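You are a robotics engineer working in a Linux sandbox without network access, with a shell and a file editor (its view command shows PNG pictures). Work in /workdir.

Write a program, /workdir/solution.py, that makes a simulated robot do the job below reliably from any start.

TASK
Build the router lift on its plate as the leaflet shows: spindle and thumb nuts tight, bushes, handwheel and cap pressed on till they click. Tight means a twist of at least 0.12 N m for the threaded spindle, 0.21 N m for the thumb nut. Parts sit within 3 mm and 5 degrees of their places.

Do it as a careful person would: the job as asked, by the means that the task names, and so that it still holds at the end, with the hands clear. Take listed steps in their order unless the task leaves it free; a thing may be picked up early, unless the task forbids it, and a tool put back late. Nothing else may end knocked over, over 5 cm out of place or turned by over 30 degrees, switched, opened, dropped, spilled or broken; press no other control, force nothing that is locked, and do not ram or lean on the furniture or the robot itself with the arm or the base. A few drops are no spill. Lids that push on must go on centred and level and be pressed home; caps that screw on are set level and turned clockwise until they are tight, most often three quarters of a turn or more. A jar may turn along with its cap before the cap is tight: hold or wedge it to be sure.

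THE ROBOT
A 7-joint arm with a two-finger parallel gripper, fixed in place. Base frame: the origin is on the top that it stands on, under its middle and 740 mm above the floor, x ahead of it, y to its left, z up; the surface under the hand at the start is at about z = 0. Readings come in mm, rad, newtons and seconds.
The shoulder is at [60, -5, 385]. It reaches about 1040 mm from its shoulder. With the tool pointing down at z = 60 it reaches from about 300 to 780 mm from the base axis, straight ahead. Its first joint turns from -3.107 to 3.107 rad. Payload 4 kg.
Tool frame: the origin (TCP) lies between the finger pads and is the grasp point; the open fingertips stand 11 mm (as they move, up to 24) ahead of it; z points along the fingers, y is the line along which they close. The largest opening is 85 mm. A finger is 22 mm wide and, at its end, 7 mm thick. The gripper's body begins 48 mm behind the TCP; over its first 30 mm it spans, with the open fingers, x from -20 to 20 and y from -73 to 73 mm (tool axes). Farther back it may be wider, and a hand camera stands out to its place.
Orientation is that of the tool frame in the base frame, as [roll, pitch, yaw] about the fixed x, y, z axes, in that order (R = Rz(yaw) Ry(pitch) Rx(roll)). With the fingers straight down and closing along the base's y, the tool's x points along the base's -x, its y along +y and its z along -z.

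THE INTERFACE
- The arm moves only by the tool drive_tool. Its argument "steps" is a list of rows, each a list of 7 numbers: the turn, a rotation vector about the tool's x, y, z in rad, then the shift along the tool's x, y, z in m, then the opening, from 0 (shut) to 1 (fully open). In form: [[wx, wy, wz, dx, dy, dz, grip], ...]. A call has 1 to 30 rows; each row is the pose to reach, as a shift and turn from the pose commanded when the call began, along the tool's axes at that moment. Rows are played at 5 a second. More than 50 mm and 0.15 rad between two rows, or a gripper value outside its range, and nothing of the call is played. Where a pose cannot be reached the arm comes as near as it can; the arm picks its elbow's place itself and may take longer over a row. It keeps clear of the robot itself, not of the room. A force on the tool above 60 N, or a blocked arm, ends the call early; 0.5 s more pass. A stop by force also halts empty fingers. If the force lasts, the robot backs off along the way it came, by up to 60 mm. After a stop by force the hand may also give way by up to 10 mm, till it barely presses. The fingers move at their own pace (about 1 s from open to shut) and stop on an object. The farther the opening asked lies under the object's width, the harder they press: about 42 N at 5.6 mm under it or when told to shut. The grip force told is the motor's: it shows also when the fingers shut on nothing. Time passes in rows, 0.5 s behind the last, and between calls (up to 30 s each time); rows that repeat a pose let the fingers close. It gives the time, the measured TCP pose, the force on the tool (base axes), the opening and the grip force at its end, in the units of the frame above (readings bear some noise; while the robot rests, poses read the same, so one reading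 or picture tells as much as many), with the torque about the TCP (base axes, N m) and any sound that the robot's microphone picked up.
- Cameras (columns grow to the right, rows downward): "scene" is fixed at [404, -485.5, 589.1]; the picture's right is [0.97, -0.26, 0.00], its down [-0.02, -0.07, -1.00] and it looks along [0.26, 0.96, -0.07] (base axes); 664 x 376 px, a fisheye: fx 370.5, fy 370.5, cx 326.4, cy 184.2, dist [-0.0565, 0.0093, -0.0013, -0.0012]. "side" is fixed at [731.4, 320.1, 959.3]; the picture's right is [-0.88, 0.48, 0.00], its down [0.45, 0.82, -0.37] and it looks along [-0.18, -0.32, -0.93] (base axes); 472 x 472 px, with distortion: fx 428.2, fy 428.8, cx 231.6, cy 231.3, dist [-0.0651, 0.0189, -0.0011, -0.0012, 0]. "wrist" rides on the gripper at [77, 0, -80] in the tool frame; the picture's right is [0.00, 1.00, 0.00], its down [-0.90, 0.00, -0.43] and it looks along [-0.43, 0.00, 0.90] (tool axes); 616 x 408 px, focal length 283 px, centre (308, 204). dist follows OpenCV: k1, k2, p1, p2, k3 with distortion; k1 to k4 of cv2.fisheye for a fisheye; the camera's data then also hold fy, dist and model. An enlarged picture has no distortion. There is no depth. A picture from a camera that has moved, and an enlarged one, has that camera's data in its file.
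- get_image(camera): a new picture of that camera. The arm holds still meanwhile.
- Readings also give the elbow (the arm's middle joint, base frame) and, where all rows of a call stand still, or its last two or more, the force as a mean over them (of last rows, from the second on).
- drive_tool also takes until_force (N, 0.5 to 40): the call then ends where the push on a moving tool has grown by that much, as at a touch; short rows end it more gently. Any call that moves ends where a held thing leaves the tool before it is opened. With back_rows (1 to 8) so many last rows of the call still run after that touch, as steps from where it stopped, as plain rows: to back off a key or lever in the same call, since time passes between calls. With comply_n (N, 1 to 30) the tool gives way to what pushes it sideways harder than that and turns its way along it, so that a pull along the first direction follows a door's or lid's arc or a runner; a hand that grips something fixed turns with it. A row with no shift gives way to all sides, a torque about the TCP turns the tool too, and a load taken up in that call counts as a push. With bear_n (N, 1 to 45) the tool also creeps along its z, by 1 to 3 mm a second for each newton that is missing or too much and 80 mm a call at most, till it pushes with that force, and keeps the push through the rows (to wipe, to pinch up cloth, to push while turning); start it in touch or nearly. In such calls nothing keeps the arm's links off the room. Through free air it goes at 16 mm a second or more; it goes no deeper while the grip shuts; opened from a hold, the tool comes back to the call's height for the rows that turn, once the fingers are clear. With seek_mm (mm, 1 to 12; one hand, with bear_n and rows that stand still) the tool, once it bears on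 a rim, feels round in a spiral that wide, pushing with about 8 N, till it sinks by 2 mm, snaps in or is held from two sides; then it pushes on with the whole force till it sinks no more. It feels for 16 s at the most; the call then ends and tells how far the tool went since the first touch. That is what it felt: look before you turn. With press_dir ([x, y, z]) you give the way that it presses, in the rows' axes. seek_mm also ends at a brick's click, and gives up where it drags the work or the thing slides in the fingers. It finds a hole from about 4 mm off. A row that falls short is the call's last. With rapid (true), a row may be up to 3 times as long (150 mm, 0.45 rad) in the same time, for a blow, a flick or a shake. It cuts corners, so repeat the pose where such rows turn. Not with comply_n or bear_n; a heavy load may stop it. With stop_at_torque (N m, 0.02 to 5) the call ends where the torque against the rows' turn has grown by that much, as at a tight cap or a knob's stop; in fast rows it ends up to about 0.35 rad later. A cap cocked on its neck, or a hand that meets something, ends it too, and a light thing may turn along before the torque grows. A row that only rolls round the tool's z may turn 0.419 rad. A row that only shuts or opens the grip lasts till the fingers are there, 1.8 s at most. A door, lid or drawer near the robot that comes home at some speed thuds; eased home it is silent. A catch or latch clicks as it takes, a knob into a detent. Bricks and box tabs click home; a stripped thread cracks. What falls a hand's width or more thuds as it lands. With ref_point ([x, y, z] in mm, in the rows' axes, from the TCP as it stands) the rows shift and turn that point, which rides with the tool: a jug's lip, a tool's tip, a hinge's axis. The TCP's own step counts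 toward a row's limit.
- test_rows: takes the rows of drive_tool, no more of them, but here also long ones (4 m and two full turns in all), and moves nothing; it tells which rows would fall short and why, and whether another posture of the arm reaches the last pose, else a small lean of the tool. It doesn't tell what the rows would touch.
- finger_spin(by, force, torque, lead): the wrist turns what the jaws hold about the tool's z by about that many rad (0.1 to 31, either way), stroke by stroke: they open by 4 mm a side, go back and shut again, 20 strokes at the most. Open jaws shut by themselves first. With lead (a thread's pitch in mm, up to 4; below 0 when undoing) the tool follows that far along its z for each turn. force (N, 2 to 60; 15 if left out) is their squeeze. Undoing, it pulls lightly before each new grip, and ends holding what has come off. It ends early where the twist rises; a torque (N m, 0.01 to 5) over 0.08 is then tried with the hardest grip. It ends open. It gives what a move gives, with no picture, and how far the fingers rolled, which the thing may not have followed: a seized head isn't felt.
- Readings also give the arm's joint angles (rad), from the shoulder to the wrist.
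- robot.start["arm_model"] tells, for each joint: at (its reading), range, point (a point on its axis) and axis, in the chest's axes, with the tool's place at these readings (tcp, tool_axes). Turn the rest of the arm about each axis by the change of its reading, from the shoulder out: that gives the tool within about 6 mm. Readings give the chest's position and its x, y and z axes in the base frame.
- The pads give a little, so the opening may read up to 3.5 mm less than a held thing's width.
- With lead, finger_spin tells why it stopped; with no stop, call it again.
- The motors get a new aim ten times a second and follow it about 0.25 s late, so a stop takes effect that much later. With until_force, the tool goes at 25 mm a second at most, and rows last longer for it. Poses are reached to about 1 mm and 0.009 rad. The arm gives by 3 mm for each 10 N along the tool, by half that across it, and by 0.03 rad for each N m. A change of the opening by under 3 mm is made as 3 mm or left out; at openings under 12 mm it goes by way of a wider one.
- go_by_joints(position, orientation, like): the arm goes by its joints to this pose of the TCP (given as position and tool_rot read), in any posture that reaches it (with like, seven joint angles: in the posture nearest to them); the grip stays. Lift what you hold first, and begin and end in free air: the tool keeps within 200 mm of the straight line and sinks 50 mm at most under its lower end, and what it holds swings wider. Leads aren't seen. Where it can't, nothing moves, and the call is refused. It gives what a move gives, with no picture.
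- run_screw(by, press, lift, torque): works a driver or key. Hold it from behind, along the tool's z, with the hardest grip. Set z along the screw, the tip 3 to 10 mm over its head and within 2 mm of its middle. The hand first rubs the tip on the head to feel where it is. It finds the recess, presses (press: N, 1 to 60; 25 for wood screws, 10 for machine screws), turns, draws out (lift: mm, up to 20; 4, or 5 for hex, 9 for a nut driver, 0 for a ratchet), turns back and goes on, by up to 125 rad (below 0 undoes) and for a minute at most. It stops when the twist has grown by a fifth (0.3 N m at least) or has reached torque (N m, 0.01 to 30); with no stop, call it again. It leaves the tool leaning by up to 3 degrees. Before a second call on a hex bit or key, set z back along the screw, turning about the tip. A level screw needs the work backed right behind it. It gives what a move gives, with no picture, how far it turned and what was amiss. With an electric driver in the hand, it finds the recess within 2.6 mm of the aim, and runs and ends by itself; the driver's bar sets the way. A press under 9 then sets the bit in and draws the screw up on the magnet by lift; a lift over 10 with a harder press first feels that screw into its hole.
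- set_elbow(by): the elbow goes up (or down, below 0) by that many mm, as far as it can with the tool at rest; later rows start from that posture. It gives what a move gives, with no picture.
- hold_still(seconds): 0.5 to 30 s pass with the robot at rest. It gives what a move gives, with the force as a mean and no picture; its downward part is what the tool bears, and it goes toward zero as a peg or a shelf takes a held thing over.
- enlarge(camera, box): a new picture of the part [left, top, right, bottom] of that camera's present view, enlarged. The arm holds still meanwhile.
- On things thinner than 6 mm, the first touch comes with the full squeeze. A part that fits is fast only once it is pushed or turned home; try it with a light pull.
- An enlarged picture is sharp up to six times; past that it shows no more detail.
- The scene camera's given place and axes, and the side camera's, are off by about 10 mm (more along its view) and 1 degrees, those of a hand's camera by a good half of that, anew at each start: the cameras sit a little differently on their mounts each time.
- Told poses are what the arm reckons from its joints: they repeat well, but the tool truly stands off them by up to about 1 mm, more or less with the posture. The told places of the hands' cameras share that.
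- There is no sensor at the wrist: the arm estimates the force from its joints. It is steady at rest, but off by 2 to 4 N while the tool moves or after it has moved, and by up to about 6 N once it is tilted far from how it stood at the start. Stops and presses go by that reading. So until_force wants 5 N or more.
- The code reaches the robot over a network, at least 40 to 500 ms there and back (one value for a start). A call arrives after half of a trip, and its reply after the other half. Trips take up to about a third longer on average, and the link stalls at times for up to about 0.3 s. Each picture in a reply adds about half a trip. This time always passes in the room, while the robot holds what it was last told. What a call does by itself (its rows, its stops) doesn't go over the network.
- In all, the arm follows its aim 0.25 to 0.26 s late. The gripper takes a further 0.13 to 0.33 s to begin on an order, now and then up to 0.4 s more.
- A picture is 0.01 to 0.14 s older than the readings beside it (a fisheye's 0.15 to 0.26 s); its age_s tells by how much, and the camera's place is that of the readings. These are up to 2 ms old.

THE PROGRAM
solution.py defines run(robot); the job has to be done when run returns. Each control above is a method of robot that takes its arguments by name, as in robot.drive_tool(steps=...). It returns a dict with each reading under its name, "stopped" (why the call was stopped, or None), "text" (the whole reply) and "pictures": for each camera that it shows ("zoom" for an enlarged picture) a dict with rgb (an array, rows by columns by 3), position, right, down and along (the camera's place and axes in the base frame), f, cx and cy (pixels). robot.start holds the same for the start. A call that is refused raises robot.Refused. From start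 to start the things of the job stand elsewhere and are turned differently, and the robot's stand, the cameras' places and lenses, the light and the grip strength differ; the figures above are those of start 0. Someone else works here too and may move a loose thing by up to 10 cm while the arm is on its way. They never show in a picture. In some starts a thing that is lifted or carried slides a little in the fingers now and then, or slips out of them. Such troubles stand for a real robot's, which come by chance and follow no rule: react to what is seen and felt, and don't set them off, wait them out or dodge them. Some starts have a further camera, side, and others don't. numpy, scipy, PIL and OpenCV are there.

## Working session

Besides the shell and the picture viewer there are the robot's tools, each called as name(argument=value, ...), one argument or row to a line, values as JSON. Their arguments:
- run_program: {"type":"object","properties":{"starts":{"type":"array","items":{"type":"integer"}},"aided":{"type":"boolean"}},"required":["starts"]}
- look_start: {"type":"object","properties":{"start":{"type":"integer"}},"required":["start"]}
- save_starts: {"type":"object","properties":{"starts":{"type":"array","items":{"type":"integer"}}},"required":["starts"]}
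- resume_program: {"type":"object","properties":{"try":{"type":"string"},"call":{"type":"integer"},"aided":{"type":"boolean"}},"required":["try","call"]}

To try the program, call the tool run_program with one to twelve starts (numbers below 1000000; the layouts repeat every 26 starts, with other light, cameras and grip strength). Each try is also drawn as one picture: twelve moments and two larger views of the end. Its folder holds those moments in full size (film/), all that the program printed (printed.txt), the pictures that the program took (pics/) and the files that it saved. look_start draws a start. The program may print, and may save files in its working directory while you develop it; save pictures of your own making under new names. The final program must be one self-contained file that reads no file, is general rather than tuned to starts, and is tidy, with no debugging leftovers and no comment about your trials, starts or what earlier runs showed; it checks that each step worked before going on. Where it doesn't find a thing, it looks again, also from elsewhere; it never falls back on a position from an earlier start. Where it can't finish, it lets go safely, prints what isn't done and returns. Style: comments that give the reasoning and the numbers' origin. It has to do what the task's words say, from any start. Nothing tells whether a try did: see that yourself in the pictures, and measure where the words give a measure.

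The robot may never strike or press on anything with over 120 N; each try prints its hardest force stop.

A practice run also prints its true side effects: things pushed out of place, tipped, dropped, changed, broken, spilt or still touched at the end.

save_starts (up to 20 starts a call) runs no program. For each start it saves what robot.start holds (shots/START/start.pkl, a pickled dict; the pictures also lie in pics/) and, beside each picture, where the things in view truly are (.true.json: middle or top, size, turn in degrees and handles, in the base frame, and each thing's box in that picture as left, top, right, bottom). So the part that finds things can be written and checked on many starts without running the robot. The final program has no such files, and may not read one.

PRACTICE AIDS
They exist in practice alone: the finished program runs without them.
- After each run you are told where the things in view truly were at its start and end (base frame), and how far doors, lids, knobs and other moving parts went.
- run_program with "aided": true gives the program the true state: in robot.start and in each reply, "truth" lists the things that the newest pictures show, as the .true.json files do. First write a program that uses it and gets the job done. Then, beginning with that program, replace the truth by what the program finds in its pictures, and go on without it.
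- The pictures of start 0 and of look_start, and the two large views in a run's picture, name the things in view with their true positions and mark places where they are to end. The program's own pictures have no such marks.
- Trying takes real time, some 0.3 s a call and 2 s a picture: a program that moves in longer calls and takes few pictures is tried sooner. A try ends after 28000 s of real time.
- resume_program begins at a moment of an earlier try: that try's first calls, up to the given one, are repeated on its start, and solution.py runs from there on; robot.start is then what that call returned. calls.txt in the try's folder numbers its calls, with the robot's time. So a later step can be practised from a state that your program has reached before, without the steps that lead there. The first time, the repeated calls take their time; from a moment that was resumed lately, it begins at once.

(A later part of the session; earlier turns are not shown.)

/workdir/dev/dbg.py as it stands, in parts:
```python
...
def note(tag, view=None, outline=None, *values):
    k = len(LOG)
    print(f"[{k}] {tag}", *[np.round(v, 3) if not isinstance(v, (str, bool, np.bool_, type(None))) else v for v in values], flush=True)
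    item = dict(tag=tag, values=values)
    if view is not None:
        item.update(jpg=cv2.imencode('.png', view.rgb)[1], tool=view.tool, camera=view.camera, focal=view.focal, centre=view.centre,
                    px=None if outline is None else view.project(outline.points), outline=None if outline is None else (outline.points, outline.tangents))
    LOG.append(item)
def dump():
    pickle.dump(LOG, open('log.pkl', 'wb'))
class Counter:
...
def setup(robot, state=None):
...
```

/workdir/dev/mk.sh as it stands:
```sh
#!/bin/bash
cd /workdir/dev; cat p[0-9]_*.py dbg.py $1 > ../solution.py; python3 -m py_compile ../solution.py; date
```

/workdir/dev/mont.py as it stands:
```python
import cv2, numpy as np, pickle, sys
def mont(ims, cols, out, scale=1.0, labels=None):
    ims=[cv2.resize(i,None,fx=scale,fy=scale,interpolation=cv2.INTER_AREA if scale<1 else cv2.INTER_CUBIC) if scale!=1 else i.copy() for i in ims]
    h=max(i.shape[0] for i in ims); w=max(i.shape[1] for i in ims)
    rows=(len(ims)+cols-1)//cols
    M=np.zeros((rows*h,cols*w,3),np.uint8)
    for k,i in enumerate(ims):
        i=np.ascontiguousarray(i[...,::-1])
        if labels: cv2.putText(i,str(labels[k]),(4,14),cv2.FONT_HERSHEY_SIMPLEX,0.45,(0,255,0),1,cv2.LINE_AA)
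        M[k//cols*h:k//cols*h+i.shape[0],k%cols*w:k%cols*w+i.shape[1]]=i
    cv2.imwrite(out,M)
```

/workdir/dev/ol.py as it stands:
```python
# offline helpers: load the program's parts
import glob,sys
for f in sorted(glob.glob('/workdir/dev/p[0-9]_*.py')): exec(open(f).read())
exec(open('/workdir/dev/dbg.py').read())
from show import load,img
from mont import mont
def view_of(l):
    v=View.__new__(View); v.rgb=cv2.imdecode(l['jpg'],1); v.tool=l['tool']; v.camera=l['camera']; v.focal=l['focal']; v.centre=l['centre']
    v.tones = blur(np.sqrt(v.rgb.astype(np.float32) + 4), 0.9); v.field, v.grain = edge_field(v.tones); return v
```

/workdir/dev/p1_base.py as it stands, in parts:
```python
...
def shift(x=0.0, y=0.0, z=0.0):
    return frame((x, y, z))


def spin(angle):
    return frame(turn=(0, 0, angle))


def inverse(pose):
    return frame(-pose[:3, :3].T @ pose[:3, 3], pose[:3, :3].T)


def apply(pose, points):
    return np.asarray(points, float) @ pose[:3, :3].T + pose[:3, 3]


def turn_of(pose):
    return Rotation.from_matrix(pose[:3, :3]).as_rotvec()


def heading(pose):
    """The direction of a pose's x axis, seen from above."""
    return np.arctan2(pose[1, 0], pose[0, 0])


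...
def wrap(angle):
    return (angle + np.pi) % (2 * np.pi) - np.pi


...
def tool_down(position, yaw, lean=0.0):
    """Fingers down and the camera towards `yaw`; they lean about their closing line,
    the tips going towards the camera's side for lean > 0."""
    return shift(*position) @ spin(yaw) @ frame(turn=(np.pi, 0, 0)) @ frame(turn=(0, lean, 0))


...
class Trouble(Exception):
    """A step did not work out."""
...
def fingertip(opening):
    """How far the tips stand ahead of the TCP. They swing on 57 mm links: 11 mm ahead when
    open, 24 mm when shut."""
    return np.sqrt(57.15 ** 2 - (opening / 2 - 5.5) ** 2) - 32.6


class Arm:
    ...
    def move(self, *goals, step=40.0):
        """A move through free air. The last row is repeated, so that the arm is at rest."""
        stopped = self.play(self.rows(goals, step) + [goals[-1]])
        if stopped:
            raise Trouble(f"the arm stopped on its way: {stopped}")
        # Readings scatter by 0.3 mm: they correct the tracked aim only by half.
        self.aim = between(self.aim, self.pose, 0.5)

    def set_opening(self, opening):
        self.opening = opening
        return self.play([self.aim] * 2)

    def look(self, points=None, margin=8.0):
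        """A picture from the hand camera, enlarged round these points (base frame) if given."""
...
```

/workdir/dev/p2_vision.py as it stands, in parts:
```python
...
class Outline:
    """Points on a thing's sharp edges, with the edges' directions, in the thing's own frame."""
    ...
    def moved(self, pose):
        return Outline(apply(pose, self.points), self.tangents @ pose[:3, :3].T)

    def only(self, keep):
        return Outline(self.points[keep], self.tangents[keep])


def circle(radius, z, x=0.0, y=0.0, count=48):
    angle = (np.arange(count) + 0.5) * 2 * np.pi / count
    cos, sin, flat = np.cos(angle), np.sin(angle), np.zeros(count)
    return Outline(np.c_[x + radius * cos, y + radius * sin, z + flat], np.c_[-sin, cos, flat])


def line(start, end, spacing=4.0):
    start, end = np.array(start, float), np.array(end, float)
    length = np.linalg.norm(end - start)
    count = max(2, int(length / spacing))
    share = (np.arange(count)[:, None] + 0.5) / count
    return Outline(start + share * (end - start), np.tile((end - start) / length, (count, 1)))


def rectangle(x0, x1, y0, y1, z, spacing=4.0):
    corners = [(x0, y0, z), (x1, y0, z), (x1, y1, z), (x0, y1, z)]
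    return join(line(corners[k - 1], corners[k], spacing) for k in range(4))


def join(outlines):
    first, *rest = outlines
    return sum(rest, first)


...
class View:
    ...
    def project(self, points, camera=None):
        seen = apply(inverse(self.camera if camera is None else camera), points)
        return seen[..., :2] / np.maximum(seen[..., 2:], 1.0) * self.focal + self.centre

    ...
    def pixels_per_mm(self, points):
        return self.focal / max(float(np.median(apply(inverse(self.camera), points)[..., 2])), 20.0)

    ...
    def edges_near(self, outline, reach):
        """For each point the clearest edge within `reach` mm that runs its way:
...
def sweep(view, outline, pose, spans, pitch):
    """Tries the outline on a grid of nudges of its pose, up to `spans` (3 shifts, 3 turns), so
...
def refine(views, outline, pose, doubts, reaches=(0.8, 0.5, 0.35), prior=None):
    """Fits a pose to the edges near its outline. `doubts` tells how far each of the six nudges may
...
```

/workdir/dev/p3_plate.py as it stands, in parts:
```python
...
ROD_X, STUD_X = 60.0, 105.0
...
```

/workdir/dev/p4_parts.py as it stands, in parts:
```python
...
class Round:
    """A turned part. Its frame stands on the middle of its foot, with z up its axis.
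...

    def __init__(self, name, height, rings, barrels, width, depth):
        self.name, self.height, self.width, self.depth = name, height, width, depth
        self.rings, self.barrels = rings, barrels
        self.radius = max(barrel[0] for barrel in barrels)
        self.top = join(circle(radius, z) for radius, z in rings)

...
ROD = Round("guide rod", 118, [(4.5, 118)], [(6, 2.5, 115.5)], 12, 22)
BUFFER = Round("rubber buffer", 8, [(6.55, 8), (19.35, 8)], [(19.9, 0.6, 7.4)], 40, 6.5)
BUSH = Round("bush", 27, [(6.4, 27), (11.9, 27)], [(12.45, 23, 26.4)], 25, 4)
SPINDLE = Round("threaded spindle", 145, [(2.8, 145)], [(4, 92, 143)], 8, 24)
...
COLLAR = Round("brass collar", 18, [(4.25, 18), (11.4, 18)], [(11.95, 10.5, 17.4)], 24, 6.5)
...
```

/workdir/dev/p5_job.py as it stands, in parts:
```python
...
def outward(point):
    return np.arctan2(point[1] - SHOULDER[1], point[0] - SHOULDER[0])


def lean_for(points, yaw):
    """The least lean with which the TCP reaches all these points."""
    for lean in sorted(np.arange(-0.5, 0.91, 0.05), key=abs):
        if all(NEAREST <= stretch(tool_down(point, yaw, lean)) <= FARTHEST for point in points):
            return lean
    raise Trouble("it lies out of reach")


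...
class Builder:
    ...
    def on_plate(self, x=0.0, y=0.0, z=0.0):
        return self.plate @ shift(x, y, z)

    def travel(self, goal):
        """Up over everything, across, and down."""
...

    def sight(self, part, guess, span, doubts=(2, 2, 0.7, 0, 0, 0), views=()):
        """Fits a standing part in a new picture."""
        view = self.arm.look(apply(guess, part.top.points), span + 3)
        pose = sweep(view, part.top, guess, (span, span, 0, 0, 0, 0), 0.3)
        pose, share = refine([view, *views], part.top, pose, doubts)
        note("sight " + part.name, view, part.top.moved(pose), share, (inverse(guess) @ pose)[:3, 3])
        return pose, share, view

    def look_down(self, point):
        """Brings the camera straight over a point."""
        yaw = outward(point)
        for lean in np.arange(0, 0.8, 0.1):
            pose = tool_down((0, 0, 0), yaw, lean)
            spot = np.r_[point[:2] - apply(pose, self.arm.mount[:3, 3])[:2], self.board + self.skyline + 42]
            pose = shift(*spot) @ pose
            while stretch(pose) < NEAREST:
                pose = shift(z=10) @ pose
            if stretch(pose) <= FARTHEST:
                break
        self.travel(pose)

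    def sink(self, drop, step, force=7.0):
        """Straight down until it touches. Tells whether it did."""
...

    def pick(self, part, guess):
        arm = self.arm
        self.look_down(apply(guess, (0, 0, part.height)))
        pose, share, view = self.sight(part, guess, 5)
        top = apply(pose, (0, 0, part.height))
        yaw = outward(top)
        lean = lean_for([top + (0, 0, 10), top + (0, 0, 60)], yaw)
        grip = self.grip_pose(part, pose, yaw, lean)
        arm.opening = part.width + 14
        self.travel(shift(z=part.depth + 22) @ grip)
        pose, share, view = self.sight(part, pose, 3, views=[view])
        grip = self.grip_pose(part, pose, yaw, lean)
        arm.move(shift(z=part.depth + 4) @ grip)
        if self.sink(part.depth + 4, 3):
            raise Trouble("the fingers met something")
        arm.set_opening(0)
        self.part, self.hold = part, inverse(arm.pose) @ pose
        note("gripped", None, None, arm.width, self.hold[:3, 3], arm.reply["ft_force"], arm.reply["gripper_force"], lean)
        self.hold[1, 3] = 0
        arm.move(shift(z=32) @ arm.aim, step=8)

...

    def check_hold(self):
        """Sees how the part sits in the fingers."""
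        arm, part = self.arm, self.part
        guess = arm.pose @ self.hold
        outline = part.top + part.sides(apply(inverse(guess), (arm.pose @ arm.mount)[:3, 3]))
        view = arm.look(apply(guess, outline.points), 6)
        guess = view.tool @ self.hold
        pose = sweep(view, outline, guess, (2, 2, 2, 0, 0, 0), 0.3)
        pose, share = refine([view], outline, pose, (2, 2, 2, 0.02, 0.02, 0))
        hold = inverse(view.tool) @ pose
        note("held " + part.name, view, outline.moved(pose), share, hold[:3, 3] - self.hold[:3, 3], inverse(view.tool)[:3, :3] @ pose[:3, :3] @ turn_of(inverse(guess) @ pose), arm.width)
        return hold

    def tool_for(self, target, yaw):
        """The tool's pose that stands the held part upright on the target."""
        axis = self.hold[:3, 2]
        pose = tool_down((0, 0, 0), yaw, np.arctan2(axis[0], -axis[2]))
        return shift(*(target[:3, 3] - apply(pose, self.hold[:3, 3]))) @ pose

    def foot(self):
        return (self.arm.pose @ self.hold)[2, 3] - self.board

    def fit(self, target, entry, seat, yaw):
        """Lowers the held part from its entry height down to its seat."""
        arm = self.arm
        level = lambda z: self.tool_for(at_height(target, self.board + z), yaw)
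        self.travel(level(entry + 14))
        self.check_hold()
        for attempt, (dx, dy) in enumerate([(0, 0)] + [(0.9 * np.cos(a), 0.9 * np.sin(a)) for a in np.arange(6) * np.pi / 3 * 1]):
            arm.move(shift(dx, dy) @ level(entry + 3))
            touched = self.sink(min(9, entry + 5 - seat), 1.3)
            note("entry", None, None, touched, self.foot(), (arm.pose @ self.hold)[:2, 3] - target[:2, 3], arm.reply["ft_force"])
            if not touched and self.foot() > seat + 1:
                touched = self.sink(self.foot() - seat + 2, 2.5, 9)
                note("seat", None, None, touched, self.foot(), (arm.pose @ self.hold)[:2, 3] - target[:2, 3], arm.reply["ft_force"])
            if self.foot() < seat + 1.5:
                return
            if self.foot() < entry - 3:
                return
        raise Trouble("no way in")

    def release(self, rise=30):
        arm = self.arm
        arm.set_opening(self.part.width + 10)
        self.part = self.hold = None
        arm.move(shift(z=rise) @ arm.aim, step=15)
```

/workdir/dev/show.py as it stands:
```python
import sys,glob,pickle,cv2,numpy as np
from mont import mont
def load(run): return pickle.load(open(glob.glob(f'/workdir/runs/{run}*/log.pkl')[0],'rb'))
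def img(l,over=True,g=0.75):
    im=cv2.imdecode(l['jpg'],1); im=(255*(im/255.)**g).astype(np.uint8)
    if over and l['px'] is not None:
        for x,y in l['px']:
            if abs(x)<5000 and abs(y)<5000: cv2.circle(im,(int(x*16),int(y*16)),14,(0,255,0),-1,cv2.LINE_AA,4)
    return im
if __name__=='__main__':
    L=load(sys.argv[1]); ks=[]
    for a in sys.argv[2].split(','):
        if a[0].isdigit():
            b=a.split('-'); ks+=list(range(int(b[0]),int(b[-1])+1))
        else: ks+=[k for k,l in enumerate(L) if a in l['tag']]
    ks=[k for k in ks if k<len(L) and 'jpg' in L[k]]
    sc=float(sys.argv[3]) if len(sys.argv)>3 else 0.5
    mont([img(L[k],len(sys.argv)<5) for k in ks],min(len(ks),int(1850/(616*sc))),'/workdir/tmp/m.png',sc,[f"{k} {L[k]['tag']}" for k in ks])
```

View /workdir/start0/pics/000_side.png

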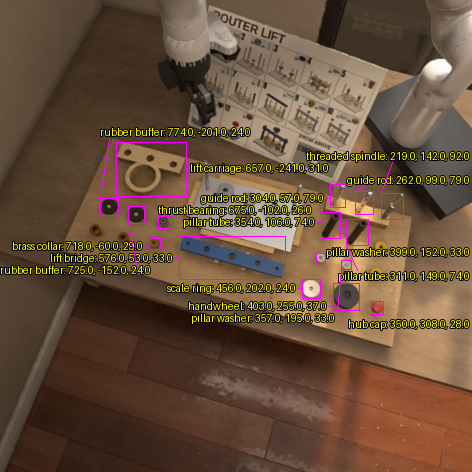

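run_program(
  starts=[1],
)

```text
start 1: the program ran to its end; ended at 225 s after 107 calls; force stops 0; side effects: none; picture: runs/009_start1/film.png
truly, at the start (base frame, mm): lift carriage middle [728.0, -170.0, 31.0], turned 135.0 degrees; lift bridge middle [647.0, 124.0, 33.0], turned 135.0 degrees; thrust bearing middle [746.0, -32.0, 26.0], turned 135.0 degrees; brass collar middle [788.0, 11.0, 29.0], turned 135.0 degrees; scale ring middle [527.0, 272.0, 24.0], turned 135.0 degrees; guide rod middle [375.0, 127.0, 79.0], turned 135.0 degrees; rubber buffer middle [795.0, -81.0, 24.0], turned 135.0 degrees; pillar tube middle [424.0, 177.0, 74.0], turned 135.0 degrees; pillar washer middle [470.0, 223.0, 33.0], turned 135.0 degrees; guide rod middle [332.0, 170.0, 79.0], turned 135.0 degrees; rubber buffer middle [845.0, -131.0, 24.0], turned 135.0 degrees; pillar tube middle [382.0, 219.0, 74.0], turned 135.0 degrees; pillar washer middle [428.0, 265.0, 33.0], turned 135.0 degrees; threaded spindle middle [290.0, 212.0, 92.0], turned 135.0 degrees; handwheel middle [474.0, 325.0, 37.0], turned 135.0 degrees; hub cap middle [421.0, 378.0, 28.0], turned 135.0 degrees
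truly, at the end (base frame, mm): lift carriage middle [728.0, -170.0, 31.0], turned 135.0 degrees; lift bridge middle [647.0, 124.0, 33.0], turned 135.0 degrees; thrust bearing middle [541.0, 18.0, 44.0], turned -179.0 degrees; brass collar middle [788.0, 11.0, 29.0], turned 135.0 degrees; scale ring middle [527.0, 272.0, 24.0], turned 135.0 degrees; guide rod middle [583.0, -25.0, 89.0], turned 158.0 degrees; rubber buffer middle [583.0, -24.0, 54.0], turned 139.0 degrees; pillar tube middle [424.0, 177.0, 74.0], turned 135.0 degrees; pillar washer middle [470.0, 223.0, 33.0], turned 135.0 degrees; guide rod middle [499.0, 60.0, 89.0], turned 148.0 degrees; rubber buffer middle [498.0, 60.0, 54.0], turned -124.0 degrees; pillar tube middle [382.0, 219.0, 74.0], turned 135.0 degrees; pillar washer middle [428.0, 265.0, 33.0], turned 135.0 degrees; threaded spindle middle [290.0, 212.0, 92.0], turned 135.0 degrees; handwheel middle [474.0, 325.0, 37.0], turned 135.0 degrees; hub cap middle [421.0, 378.0, 28.0], turned 135.0 degrees
-0.     0.005 -1.538 -2.85   4.669 -0.001  0.    -0.005]
STATE ([[-0.705706, -0.708504, -0.000877, 540.971675], [0.708505, -0.705706, -0.000417, 17.452338], [-0.000323, -0.000915, 1.0, 19.159759], [0.0, 0.0, 0.0, 1.0]], [[-0.004803, -0.904104, -0.427286, 78.58826], [0.999986, -0.005215, -0.000206, -1.083436], [-0.002042, -0.427281, 0.904116, -81.187398], [0.0, 0.0, 0.0, 1.0]]) call 22
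[11] sight thrust bearing 1.0 [ 0.2   -0.578 -0.203]
[12] sight thrust bearing 0.779 [ 0.058 -0.048  0.686]
[13] gripped 25.2 [ 0.235 -0.035 30.699] [ 0.2 -0.6  1.8] 50.7 -0.0
[14] held thrust bearing 0.936 [-0.764 -0.18   0.907] [-0.001 -0.009 -0.   ] 25.2
[15] entry False 18.741 [0.673 0.735] [-2.7 -1.5  3.7]
[16] seat True 18.741 [0.63  0.778] [-1.  -1.2  0.7]
[17] sight thrust bearing 1.0 [-0.286 -0.611  0.037]
CALL 39
[18] sight guide rod 1.0 [ 0.014  0.23  -0.033]
[19] sight guide rod 0.99 [ 0.082 -0.039 -0.091]
[20] gripped 12.0 [  0.447   0.138 120.262] [-0.8 -0.6  1. ] 50.1 -0.0
[21] held guide rod 0.822 [ 0.369 -0.088 -0.586] [-0.     0.003 -0.   ] 12.0
[22] entry False 24.277 [-0.133  0.069] [ 1.3  0.  -1.3]
[23] seat False 9.677 [-0.218 -0.517] [-0.3 -0.7  3.7]
[24] sight guide rod 1.0 [-0.131 -0.442 -0.206]
CALL 56
[25] sight guide rod 1.0 [-0.156  0.234  0.016]
[26] sight guide rod 0.99 [ 0.087 -0.017  0.328]
[27] gripped 11.6 [ -0.592  -0.287 120.416] [-0.2 -1.1  1.1] 50.5 -0.0
[28] held guide rod 0.849 [ 0.179 -0.406 -0.372] [ 0.002 -0.    -0.   ] 11.6
[29] entry False 23.929 [-0.312  0.133] [ 0.4 -1.2 -0.7]
[30] seat False 10.031 [-0.184  0.065] [-0.5 -1.1  3.8]
[31] sight guide rod 1.0 [ 0.006 -0.325  0.005]
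CALL 73
[32] sight rubber buffer 0.979 [-0.009 -0.596 -0.045]
[33] sight rubber buffer 0.693 [ 0.331 -0.358  0.517]
[34] gripped 39.6 [-3.314  0.227 25.182] [-0.3 -1.8  0.2] 51.1 0.1
[35] held rubber buffer 0.914 [-0.378 -0.171 -0.054] [-0.001 -0.001 -0.   ] 39.6
[36] entry False 122.156 [ 0.33  -0.045] [ 0.6 -0.7  0.3]
[37] seat False 59.756 [0.33  0.455] [ 0.8 -1.1  1.6]
[38] sight rubber buffer 0.635 [ 0.202 -0.542  5.99 ]
CALL 90
[39] sight rubber buffer 0.969 [ 0.139 -0.778 -0.041]
[40] sight rubber buffer 0.807 [ 0.065 -0.083  0.661]
[41] gripped 39.6 [-6.042  0.124 25.575] [ 1.1 -0.9  0. ] 49.5 0.3
[42] held rubber buffer 0.873 [-0.099 -0.148  0.081] [-0.005 -0.004 -0.002] 39.6
[43] entry False 121.516 [0.093 0.015] [ 0.4 -0.6  1.5]
[44] seat False 60.716 [ 0.193 -0.185] [ 0.3 -1.4  1.7]
[45] sight rubber buffer 0.531 [0.163 0.85  3.387]
CALL 107
```

```bash
cd /workdir/dev; python3 show.py 009 11-45 0.5
```

```text
(no output)
```

View /workdir/tmp/m.png

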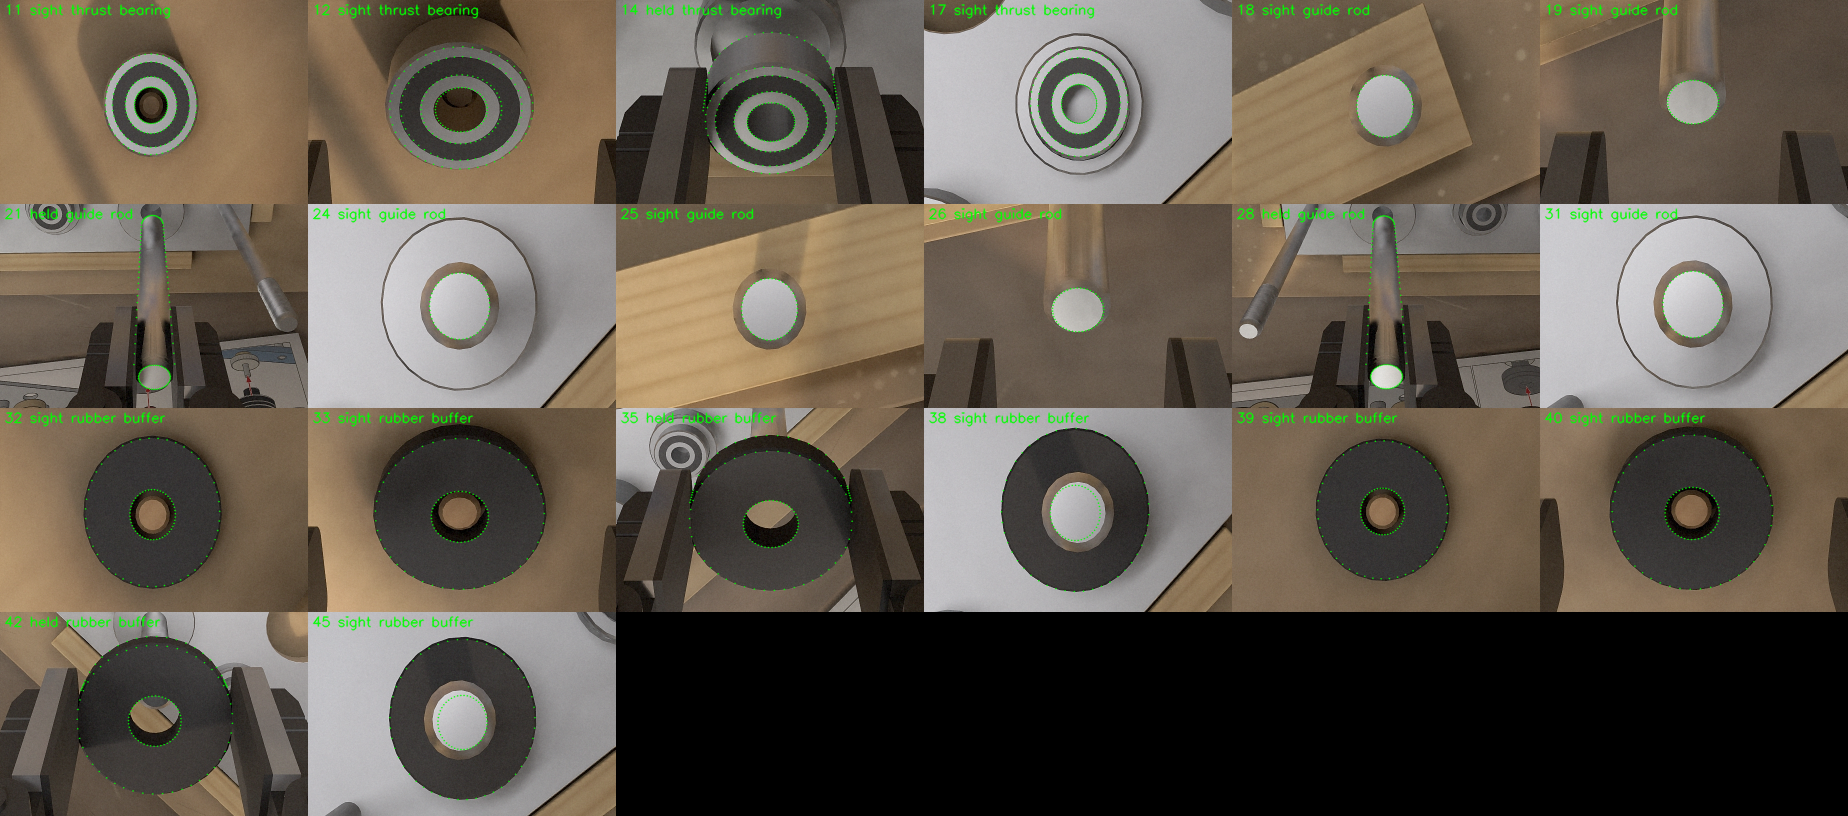

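```bash
cd /workdir/dev; cat > t4.py <<'E'

S1=([[-0.705706, -0.708504, -0.000877, 540.971675], [0.708505, -0.705706, -0.000417, 17.452338], [-0.000323, -0.000915, 1.0, 19.159759], [0.0, 0.0, 0.0, 1.0]], [[-0.004803, -0.904104, -0.427286, 78.58826], [0.999986, -0.005215, -0.000206, -1.083436], [-0.002042, -0.427281, 0.904116, -81.187398], [0.0, 0.0, 0.0, 1.0]])
def run(robot):
  robot=Counter(robot)
  try:
    arm,b=setup(robot,S1)
    arm.opening=85
    ring=circle(42.5,22,0,-52,96)
    out=join([circle(9.2,22,-60),circle(9.2,22,60),circle(32.5,22,0,-52,96),ring.only(ring.points[:,1]<-19),line((-83,26,22),(83,26,22)),line((-83,26,22),(-83,-19,22)),line((83,26,22),(83,-19,22)),line((-83,-19,22),(-28,-19,22)),line((83,-19,22),(28,-19,22))])
    p=b.on_plate(-265,35,0)
    b.look_down(apply(p,(0,-20,22)))
    o=out.moved(p); note('carr',arm.look(o.points),o)
    note('carr nut',arm.look(apply(p,circle(16,22).points),3),o)
    note('carr hole',arm.look(apply(p,circle(16,22,60).points),3),o)
    # oblique
    top=apply(p,(0,3,22))
    b.travel(tool_down(top+(0,0,45),heading(p)+np.pi,0.1))
    note('carr obl',arm.look(),o)
    note('carr obl nut',arm.look(apply(p,circle(16,22).points),3),o)
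    # bush from the side
    p=b.on_plate(-250,-180,0); o=BUSH.top.moved(p)
    b.look_down(apply(p,(0,0,27))); note('bush',arm.look(o.points,6),o)
    top=apply(p,(0,0,27)); yaw=outward(top)
    b.travel(tool_down(top+(-30*np.cos(yaw),-30*np.sin(yaw),30),yaw+0,0.3)); note('bush obl',arm.look(apply(p,circle(16,14).points),10),o)
    b.travel(tool_down(top+(20*np.cos(yaw),20*np.sin(yaw),35),yaw+0,0.3)); note('bush obl',arm.look(apply(p,circle(16,14).points),10),o)
    # far view with low camera
    p=b.on_plate(-180,-170,0); o=COLLAR.top.moved(p); top=apply(p,(0,0,18)); yaw=outward(top)
    b.travel(tool_down(top+(30*np.cos(yaw),30*np.sin(yaw),25),yaw+0,0.15)); note('collar obl',arm.look(apply(p,circle(16,9).points),10),o)
    note('all',arm.look(),o)
  finally: dump()
E
./mk.sh t4.py
```

```text
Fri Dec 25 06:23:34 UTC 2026
```

resume_program(
  try="009_start1",
  call=107,
)

```text
start 1: the program ran to its end; ended at 252 s after 17 calls; force stops 0; side effects: none; picture: runs/010_start1/film.png
truly, at the start (base frame, mm): lift carriage middle [728.0, -170.0, 31.0], turned 135.0 degrees; lift bridge middle [647.0, 124.0, 33.0], turned 135.0 degrees; thrust bearing middle [746.0, -32.0, 26.0], turned 135.0 degrees; brass collar middle [788.0, 11.0, 29.0], turned 135.0 degrees; scale ring middle [527.0, 272.0, 24.0], turned 135.0 degrees; guide rod middle [375.0, 127.0, 79.0], turned 135.0 degrees; rubber buffer middle [795.0, -81.0, 24.0], turned 135.0 degrees; pillar tube middle [424.0, 177.0, 74.0], turned 135.0 degrees; pillar washer middle [470.0, 223.0, 33.0], turned 135.0 degrees; guide rod middle [332.0, 170.0, 79.0], turned 135.0 degrees; rubber buffer middle [845.0, -131.0, 24.0], turned 135.0 degrees; pillar tube middle [382.0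, 219.0, 74.0], turned 135.0 degrees; pillar washer middle [428.0, 265.0, 33.0], turned 135.0 degrees; threaded spindle middle [290.0, 212.0, 92.0], turned 135.0 degrees; handwheel middle [474.0, 325.0, 37.0], turned 135.0 degrees; hub cap middle [421.0, 378.0, 28.0], turned 135.0 degrees
truly, at the end (base frame, mm): lift carriage middle [728.0, -170.0, 31.0], turned 135.0 degrees; lift bridge middle [647.0, 124.0, 33.0], turned 135.0 degrees; thrust bearing middle [541.0, 18.0, 44.0], turned -179.0 degrees; brass collar middle [788.0, 11.0, 29.0], turned 135.0 degrees; scale ring middle [527.0, 272.0, 24.0], turned 135.0 degrees; guide rod middle [583.0, -25.0, 89.0], turned 158.0 degrees; rubber buffer middle [583.0, -24.0, 54.0], turned 139.0 degrees; pillar tube middle [424.0, 177.0, 74.0], turned 135.0 degrees; pillar washer middle [470.0, 223.0, 33.0], turned 135.0 degrees; guide rod middle [499.0, 60.0, 89.0], turned 148.0 degrees; rubber buffer middle [498.0, 60.0, 54.0], turned -124.0 degrees; pillar tube middle [382.0, 219.0, 74.0], turned 135.0 degrees; pillar washer middle [428.0, 265.0, 33.0], turned 135.0 degrees; threaded spindle middle [290.0, 212.0, 92.0], turned 135.0 degrees; handwheel middle [474.0, 325.0, 37.0], turned 135.0 degrees; hub cap middle [421.0, 378.0, 28.0], turned 135.0 degrees
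STATE ([[-0.705706, -0.708504, -0.000877, 540.971675], [0.708505, -0.705706, -0.000417, 17.452338], [-0.000323, -0.000915, 1.0, 19.159759], [0.0, 0.0, 0.0, 1.0]], [[-0.004803, -0.904104, -0.427286, 78.58826], [0.999986, -0.005215, -0.000206, -1.083436], [-0.002042, -0.427281, 0.904116, -81.187398], [0.0, 0.0, 0.0, 1.0]]) call 1
[0] carr
[1] carr nut
[2] carr hole
[3] carr obl
[4] carr obl nut
[5] bush
[6] bush obl
[7] bush obl
[8] collar obl
[9] all
```

```bash
cd /workdir/dev; python3 show.py 010 0-8 1.0
```

```text
(no output)
```

View /workdir/tmp/m.png

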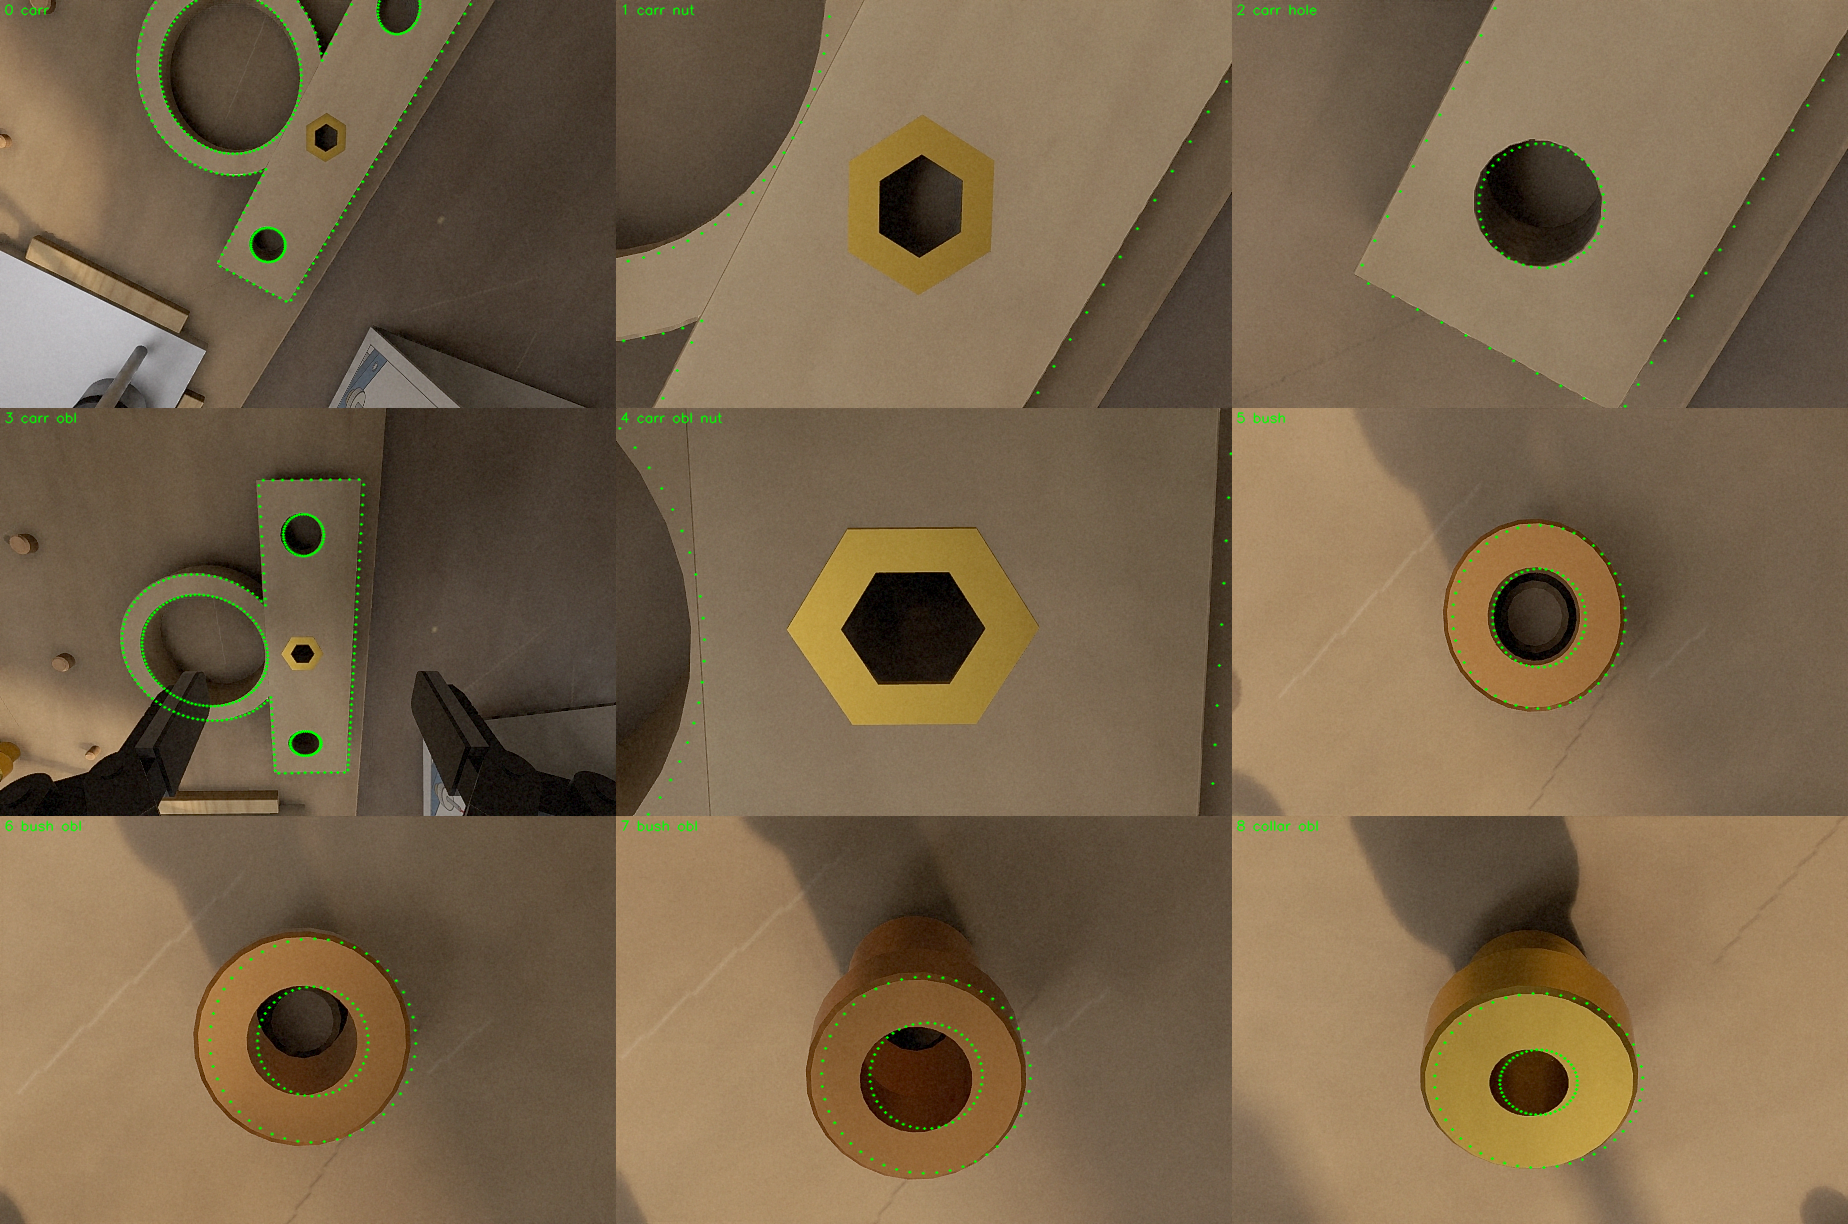

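```bash
cd /workdir/dev; cat > g1.py <<'E'
from ol import *
L=load('010')
plate=np.array([[-0.705706, -0.708504, -0.000877, 540.971675], [0.708505, -0.705706, -0.000417, 17.452338], [-0.000323, -0.000915, 1.0, 19.159759], [0.0, 0.0, 0.0, 1.0]])
def gfit(views,make,p0,reaches=(1.5,1.0,0.6,0.4),names=None):
    p=np.array(p0,float); n=len(p)
    for reach in reaches:
        o=make(p); S=[(v,v.pixels_per_mm(o.points),*v.edges_near(o,reach)) for v in views]
        def cost(q):
            o=make(q); m=np.concatenate([((v.project(o.points)-e)*nn).sum(1)[f]/s for v,s,e,nn,f in S])
            return np.r_[np.sign(m)*np.sqrt(np.log1p((m/(reach/3))**2)),(q-p0)*0.02]
        p=least_squares(cost,p).x
    print(dict(zip(names or range(n),p.round(2))))
    return p
def ln(a,b,n): 
    a,b=np.array(a,float),np.array(b,float); s=(np.arange(n)[:,None]+.5)/n
    return Outline(a+s*(b-a),np.tile((b-a)/np.linalg.norm(b-a),(n,1)))
def hexa(r,z):
    c=[(r*np.sin(k*np.pi/3),r*np.cos(k*np.pi/3),z) for k in range(7)]
    return join(ln(c[k],c[k+1],5) for k in range(6))
if __name__=='__main__':
    def carr(p):
        x,y,yaw,h,hx,y0,y1,rh,ry,ri,ro,h1,h2=p
        ring=circle(ro,h,0,ry,96); ring=ring.only(np.sin((np.arange(96)+.5)*2*np.pi/96)<0.7)
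        o=join([circle(rh,h,-60),circle(rh,h,60),circle(ri,h,0,ry,96),ring,ln((-hx,y1,h),(hx,y1,h),40),ln((-hx,y1,h),(-hx,y0,h),12),ln((hx,y1,h),(hx,y0,h),12),ln((-hx,y0,h),(-30,y0,h),12),ln((hx,y0,h),(30,y0,h),12),hexa(h1,h),hexa(h2,h)])
        return o.moved(plate@shift(-265+x,35+y,0)@spin(yaw/100))
    V=[view_of(L[k]) for k in range(5)]
    for vs in ([0,1,2],[3,4],[0,1,2,3,4]):
        p=gfit([V[k] for k in vs],carr,[0,-0.7,0,22,83,-19,25.5,9.2,-52,32.5,42.5,11.5,6.6],names='x y yaw h hx y0 y1 rh ry ri ro h1 h2'.split())
    ims=[]
    for k in (0,3,4):
        l=dict(L[k]); l['px']=V[k].project(carr(p).points); ims.append(img(l))
    V=[view_of(L[k]) for k in (5,6,7)]
    def bush(p):
        x,y,h,r1,r2=p
        return join([circle(r1,h),circle(r2,h)]).moved(plate@shift(-250+x,-180+y,0))
    for v in V:
        q=sweep(v,BUSH.top,plate@shift(-250,-180,0),(3,3,0,0,0,0),0.2); print((inverse(plate)@q)[:3,3]); 
        q=refine([v],BUSH.top,q,(2,2,3,0,0,0))[0]; print('  ',(inverse(plate)@q)[:3,3])
    p=gfit(V,bush,[0,-0.8,27,6.4,11.9],names='x y h r1 r2'.split())
    for k,v in zip((5,6,7),V):
        l=dict(L[k]); o=bush(p)+join([circle(12.45,p[2]-z) for z in (0.6,4,8)]+[circle(9,0)]).moved(plate@shift(-250+p[0],-180+p[1],0)); l['px']=v.project(o.points); ims.append(img(l,g=0.6))
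    mont(ims,3,'/workdir/tmp/m.png',1.0,['']*6)
E
python3 g1.py
```

```text
{'x': np.float64(-0.09), 'y': np.float64(-0.65), 'yaw': np.float64(-0.01), 'h': np.float64(22.16), 'hx': np.float64(82.84), 'y0': np.float64(-18.94), 'y1': np.float64(25.9), 'rh': np.float64(9.26), 'ry': np.float64(-51.99), 'ri': np.float64(32.34), 'ro': np.float64(42.72), 'h1': np.float64(11.06), 'h2': np.float64(6.28)}
{'x': np.float64(-0.14), 'y': np.float64(-1.16), 'yaw': np.float64(-0.05), 'h': np.float64(21.87), 'hx': np.float64(82.95), 'y0': np.float64(-18.93), 'y1': np.float64(26.01), 'rh': np.float64(9.24), 'ry': np.float64(-51.92), 'ri': np.float64(32.33), 'ro': np.float64(42.55), 'h1': np.float64(11.22), 'h2': np.float64(6.16)}
{'x': np.float64(-0.13), 'y': np.float64(-0.77), 'yaw': np.float64(0.05), 'h': np.float64(22.11), 'hx': np.float64(82.93), 'y0': np.float64(-18.93), 'y1': np.float64(25.95), 'rh': np.float64(9.28), 'ry': np.float64(-51.94), 'ri': np.float64(32.35), 'ro': np.float64(42.72), 'h1': np.float64(11.07), 'h2': np.float64(6.26)}
[-249.625 -180.75    -0.   ]
   [-249.653 -180.678   -0.061]
[-249.25  -180.937   -0.   ]
   [-249.301 -181.062    0.57 ]
[-249.  -180.6   -0. ]
   [-249.164 -180.791    0.75 ]
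{'x': np.float64(0.61), 'y': np.float64(-1.02), 'h': np.float64(28.49), 'r1': np.float64(6.28), 'r2': np.float64(11.99)}
```

View /workdir/tmp/m.png

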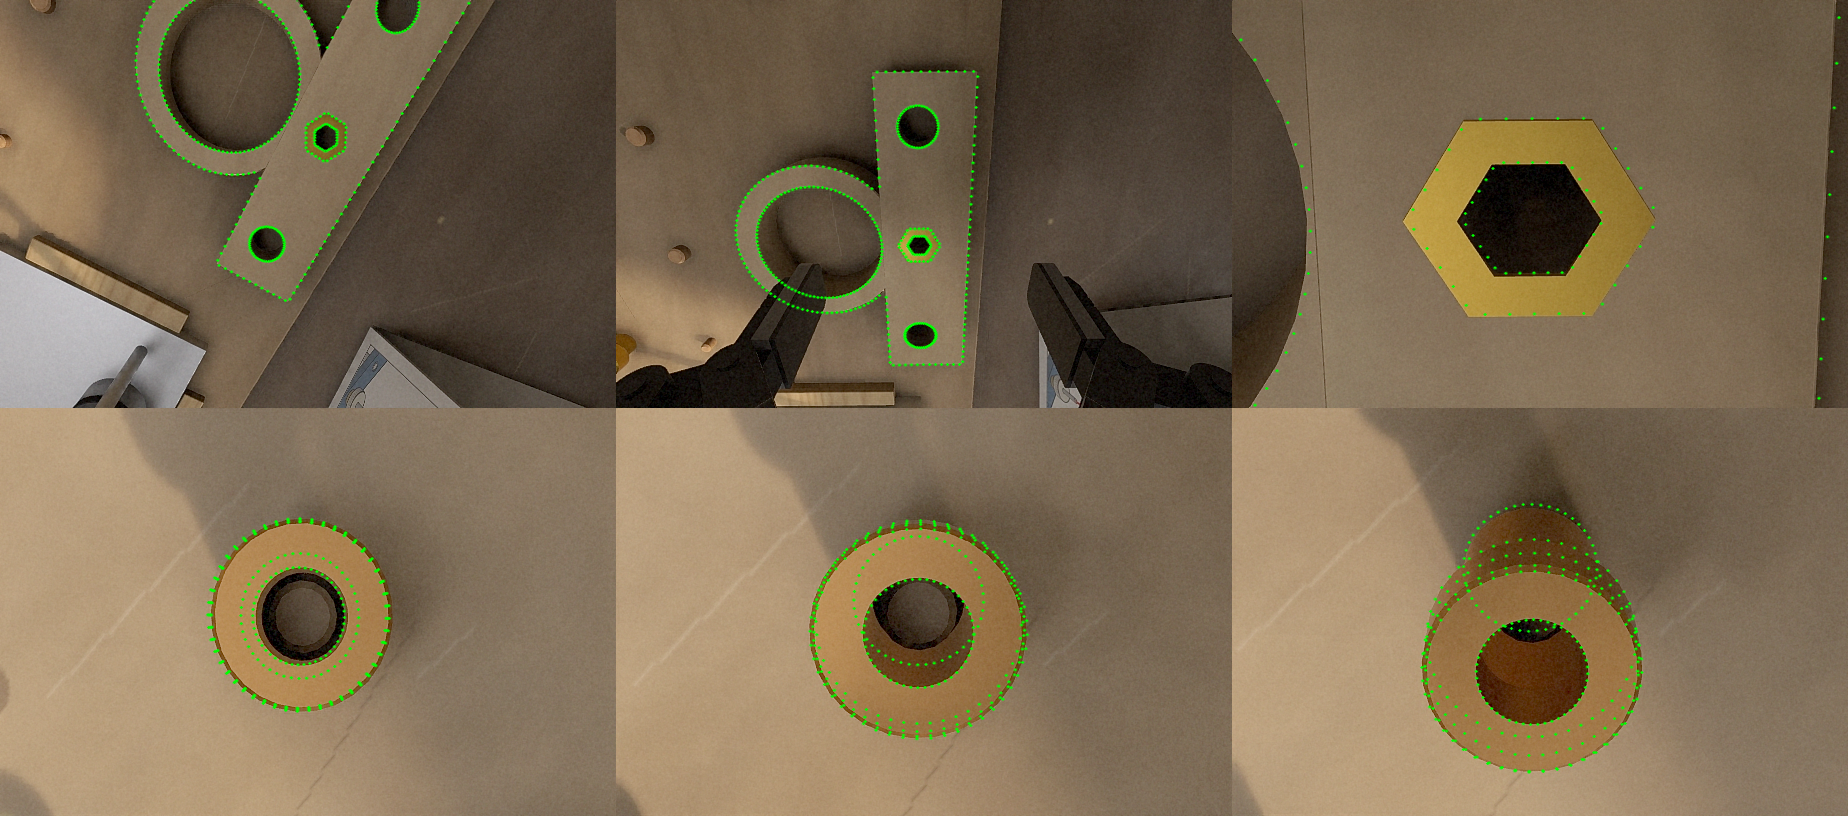

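```bash
cd /workdir/dev; python3 - <<'E'
s=open('p4_parts.py').read()
s=s.replace('''BUSH = Round("bush", 27, [(6.4, 27), (11.9, 27)], [(12.45, 23, 26.4)], 25, 4)''','''BUSH = Round("bush", 28, [(6.3, 28), (11.95, 28)], [(12.45, 20.6, 27.4)], 25, 6)''')
s=s.replace('''    def __init__(self, name, height, rings, barrels, width, depth):
''','''    middle, yaws = (0, 0), None

    def __init__(self, name, height, rings, barrels, width, depth):
''')
s+='''

class Bar:
    """A flat part that is taken across its width, at `middle`. Its frame is the plate's when it
    is in place, lifted to its underside. yaws: the turns that leave it looking the same."""

    def __init__(self, name, height, top, middle, yaws, width, depth):
        self.name, self.height, self.top, self.middle, self.yaws = name, height, top, middle, yaws
        self.width, self.depth = width, depth

    def sides(self, eye):
        return self.top.only(np.zeros(len(self.top.points), bool))


def carriage_outline(z=22):
    ring = circle(42.6, z, 0, -52)
    edge = rectangle(-83, 83, -19, 26, z)
    return join([circle(9.25, z, -ROD_X), circle(9.25, z, ROD_X), circle(32.35, z, 0, -52),
                 ring.only(ring.points[:, 1] < -21), edge.only((edge.points[:, 1] > -19) | (abs(edge.points[:, 0]) > 28)),
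                 hexagon(11.1, z), hexagon(6.25, z)])


def hexagon(radius, z):
    corners = [(radius * np.sin(angle), radius * np.cos(angle), z) for angle in np.arange(6) * np.pi / 3]
    return join(line(corners[k - 1], corners[k], 1.5) for k in range(6))


CARRIAGE = Bar("carriage", 22, carriage_outline(), (0, 2.3), (0,), 47.4, 11)
BRIDGE = Bar("bridge", 10, rectangle(-120, 120, -16, 16, 10) + join(
    circle(radius, 10, x) for radius, x in ((4.56, -STUD_X), (6.68, -ROD_X), (8.2, 0), (6.68, ROD_X), (4.56, STUD_X))),
    (0, 0), (0, np.pi), 32, 8)
'''
open('p4_parts.py','w').write(s)
s=open('p5_job.py').read()
a=s.index('    def sight('); b=s.index('    def look_down(')
s=s[:a]+'''    def sight(self, part, guess, span, doubts=(2, 2, 0.7), views=()):
        """Fits a standing part in a new picture."""
        view = self.arm.look(apply(guess, part.top.points), span + 3)
        turn = 0.03 if part.yaws else 0
        pose = sweep(view, part.top, guess, (span, span, 0, 0, 0, turn), 0.5 if part.yaws else 0.3)
        pose, share = refine([view, *views], part.top, pose, (*doubts, 0, 0, turn))
        note("sight " + part.name, view, part.top.moved(pose), share, (inverse(guess) @ pose)[:3, 3], turn_of(inverse(guess) @ pose)[2])
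        return pose, share, view

'''+s[b:]
a=s.index('    def pick('); b=s.index('    def check_hold(')
s=s[:a]+'''    def pick(self, part, guess, least=None):
        arm = self.arm
        self.look_down(apply(guess, (*part.middle, part.height)))
        pose, share, view = self.sight(part, guess, 5)
        top = apply(pose, (*part.middle, part.height))
        yaw = outward(top)
        if part.yaws:
            yaw = min(heading(pose), heading(pose) + np.pi, key=lambda angle: abs(wrap(angle - yaw)))
        lean = lean_for([top + (0, 0, 10), top + (0, 0, 60)], yaw)
        if least is not None:
            lean = max(lean, least)
        grip = self.grip_pose(part, pose, yaw, lean)
        arm.opening = part.width + 14
        self.travel(shift(z=part.depth + 22) @ grip)
        pose, share, view = self.sight(part, pose, 3, views=[view])
        if part.yaws:
            yaw = min(heading(pose), heading(pose) + np.pi, key=lambda angle: abs(wrap(angle - yaw)))
        grip = self.grip_pose(part, pose, yaw, lean)
        arm.move(shift(z=part.depth + 4) @ grip)
        if self.sink(part.depth + 4, 3):
            raise Trouble("the fingers met something")
        arm.set_opening(0)
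        self.part, self.hold = part, inverse(arm.pose) @ pose
        note("gripped", None, None, arm.width, self.hold[:3, 3], arm.reply["ft_force"], arm.reply["gripper_force"], lean)
        self.hold[1, 3] -= apply(self.hold, (*part.middle, part.height))[1]
        arm.move(shift(z=32) @ arm.aim, step=8)

    def grip_pose(self, part, pose, yaw, lean):
        """The tool's pose to take a standing part. Leaning, a corner of the fingertips is lowest;
        it goes to the part's gripping depth, 4 mm beside the part's axis."""
        tilt = tool_down((0, 0, 0), yaw, lean)
        share = min(1.0, abs(lean) / 0.15)
        corner = apply(tilt, (-np.sign(lean) * 8, 0, fingertip(part.width)))
        touch = apply(tilt, (-np.sign(lean) * 4 * share, 0, fingertip(part.width) - part.depth / 2))
        top = apply(pose, (*part.middle, part.height))
        return shift(top[0] - touch[0], top[1] - touch[1], top[2] - part.depth - corner[2]) @ tilt

'''+s[b:]
s=s.replace('''(2, 2, 2, 0.02, 0.02, 0))
        hold''','''(2, 2, 0.6, 0.02, 0.02, 0.02 if part.yaws else 0), prior=guess)
        hold''')
s=s.replace('''        axis = self.hold[:3, 2]
''','''        if self.part.yaws:
            return min((target @ spin(turn) @ inverse(self.hold) for turn in self.part.yaws),
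                       key=lambda pose: abs(wrap(heading(pose) - yaw)))
        axis = self.hold[:3, 2]
''')
s=s.replace('''        self.check_hold()
''','''        self.hold = self.check_hold()
''')
open('p5_job.py','w').write(s)
E
head -2 t4.py > s1.py
cat s1.py - > t5.py <<'E'
def run(robot):
  robot=Counter(robot)
  try:
    arm,b=setup(robot,S1)
    def done(part,x,z):
        b.look_down(b.on_plate(x,0,z)[:3,3]); p=b.sight(part,b.on_plate(x,0,z),3,(2,2,3))[0]; print('CALL',robot.n); return p
    b.pick(CARRIAGE,b.on_plate(-265,35,0),0.15); b.fit(b.on_plate(),128,38,b.front); b.release(90); c=done(CARRIAGE,0,38)
    for x,tx in ((-60,-250),(60,-320)):
        top=done(ROD,x,10)
        b.pick(BUSH,b.on_plate(tx,-180,0)); b.fit(top,128,40,b.front+np.sign(x)*np.pi/4)
        note('before press',arm.look())
        for f in (15,25,35):
            t=b.sink(b.foot()-40+f*0.6,1.0,f-8); note('press',None,None,t,b.foot(),arm.reply['ft_force'])
            if 'click' in arm.reply['text']: break
        note('after press',arm.look())
        b.release(80); done(BUSH,x,40)
  finally: dump()
E
./mk.sh t5.py
```

```text
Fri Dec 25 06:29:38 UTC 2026
```

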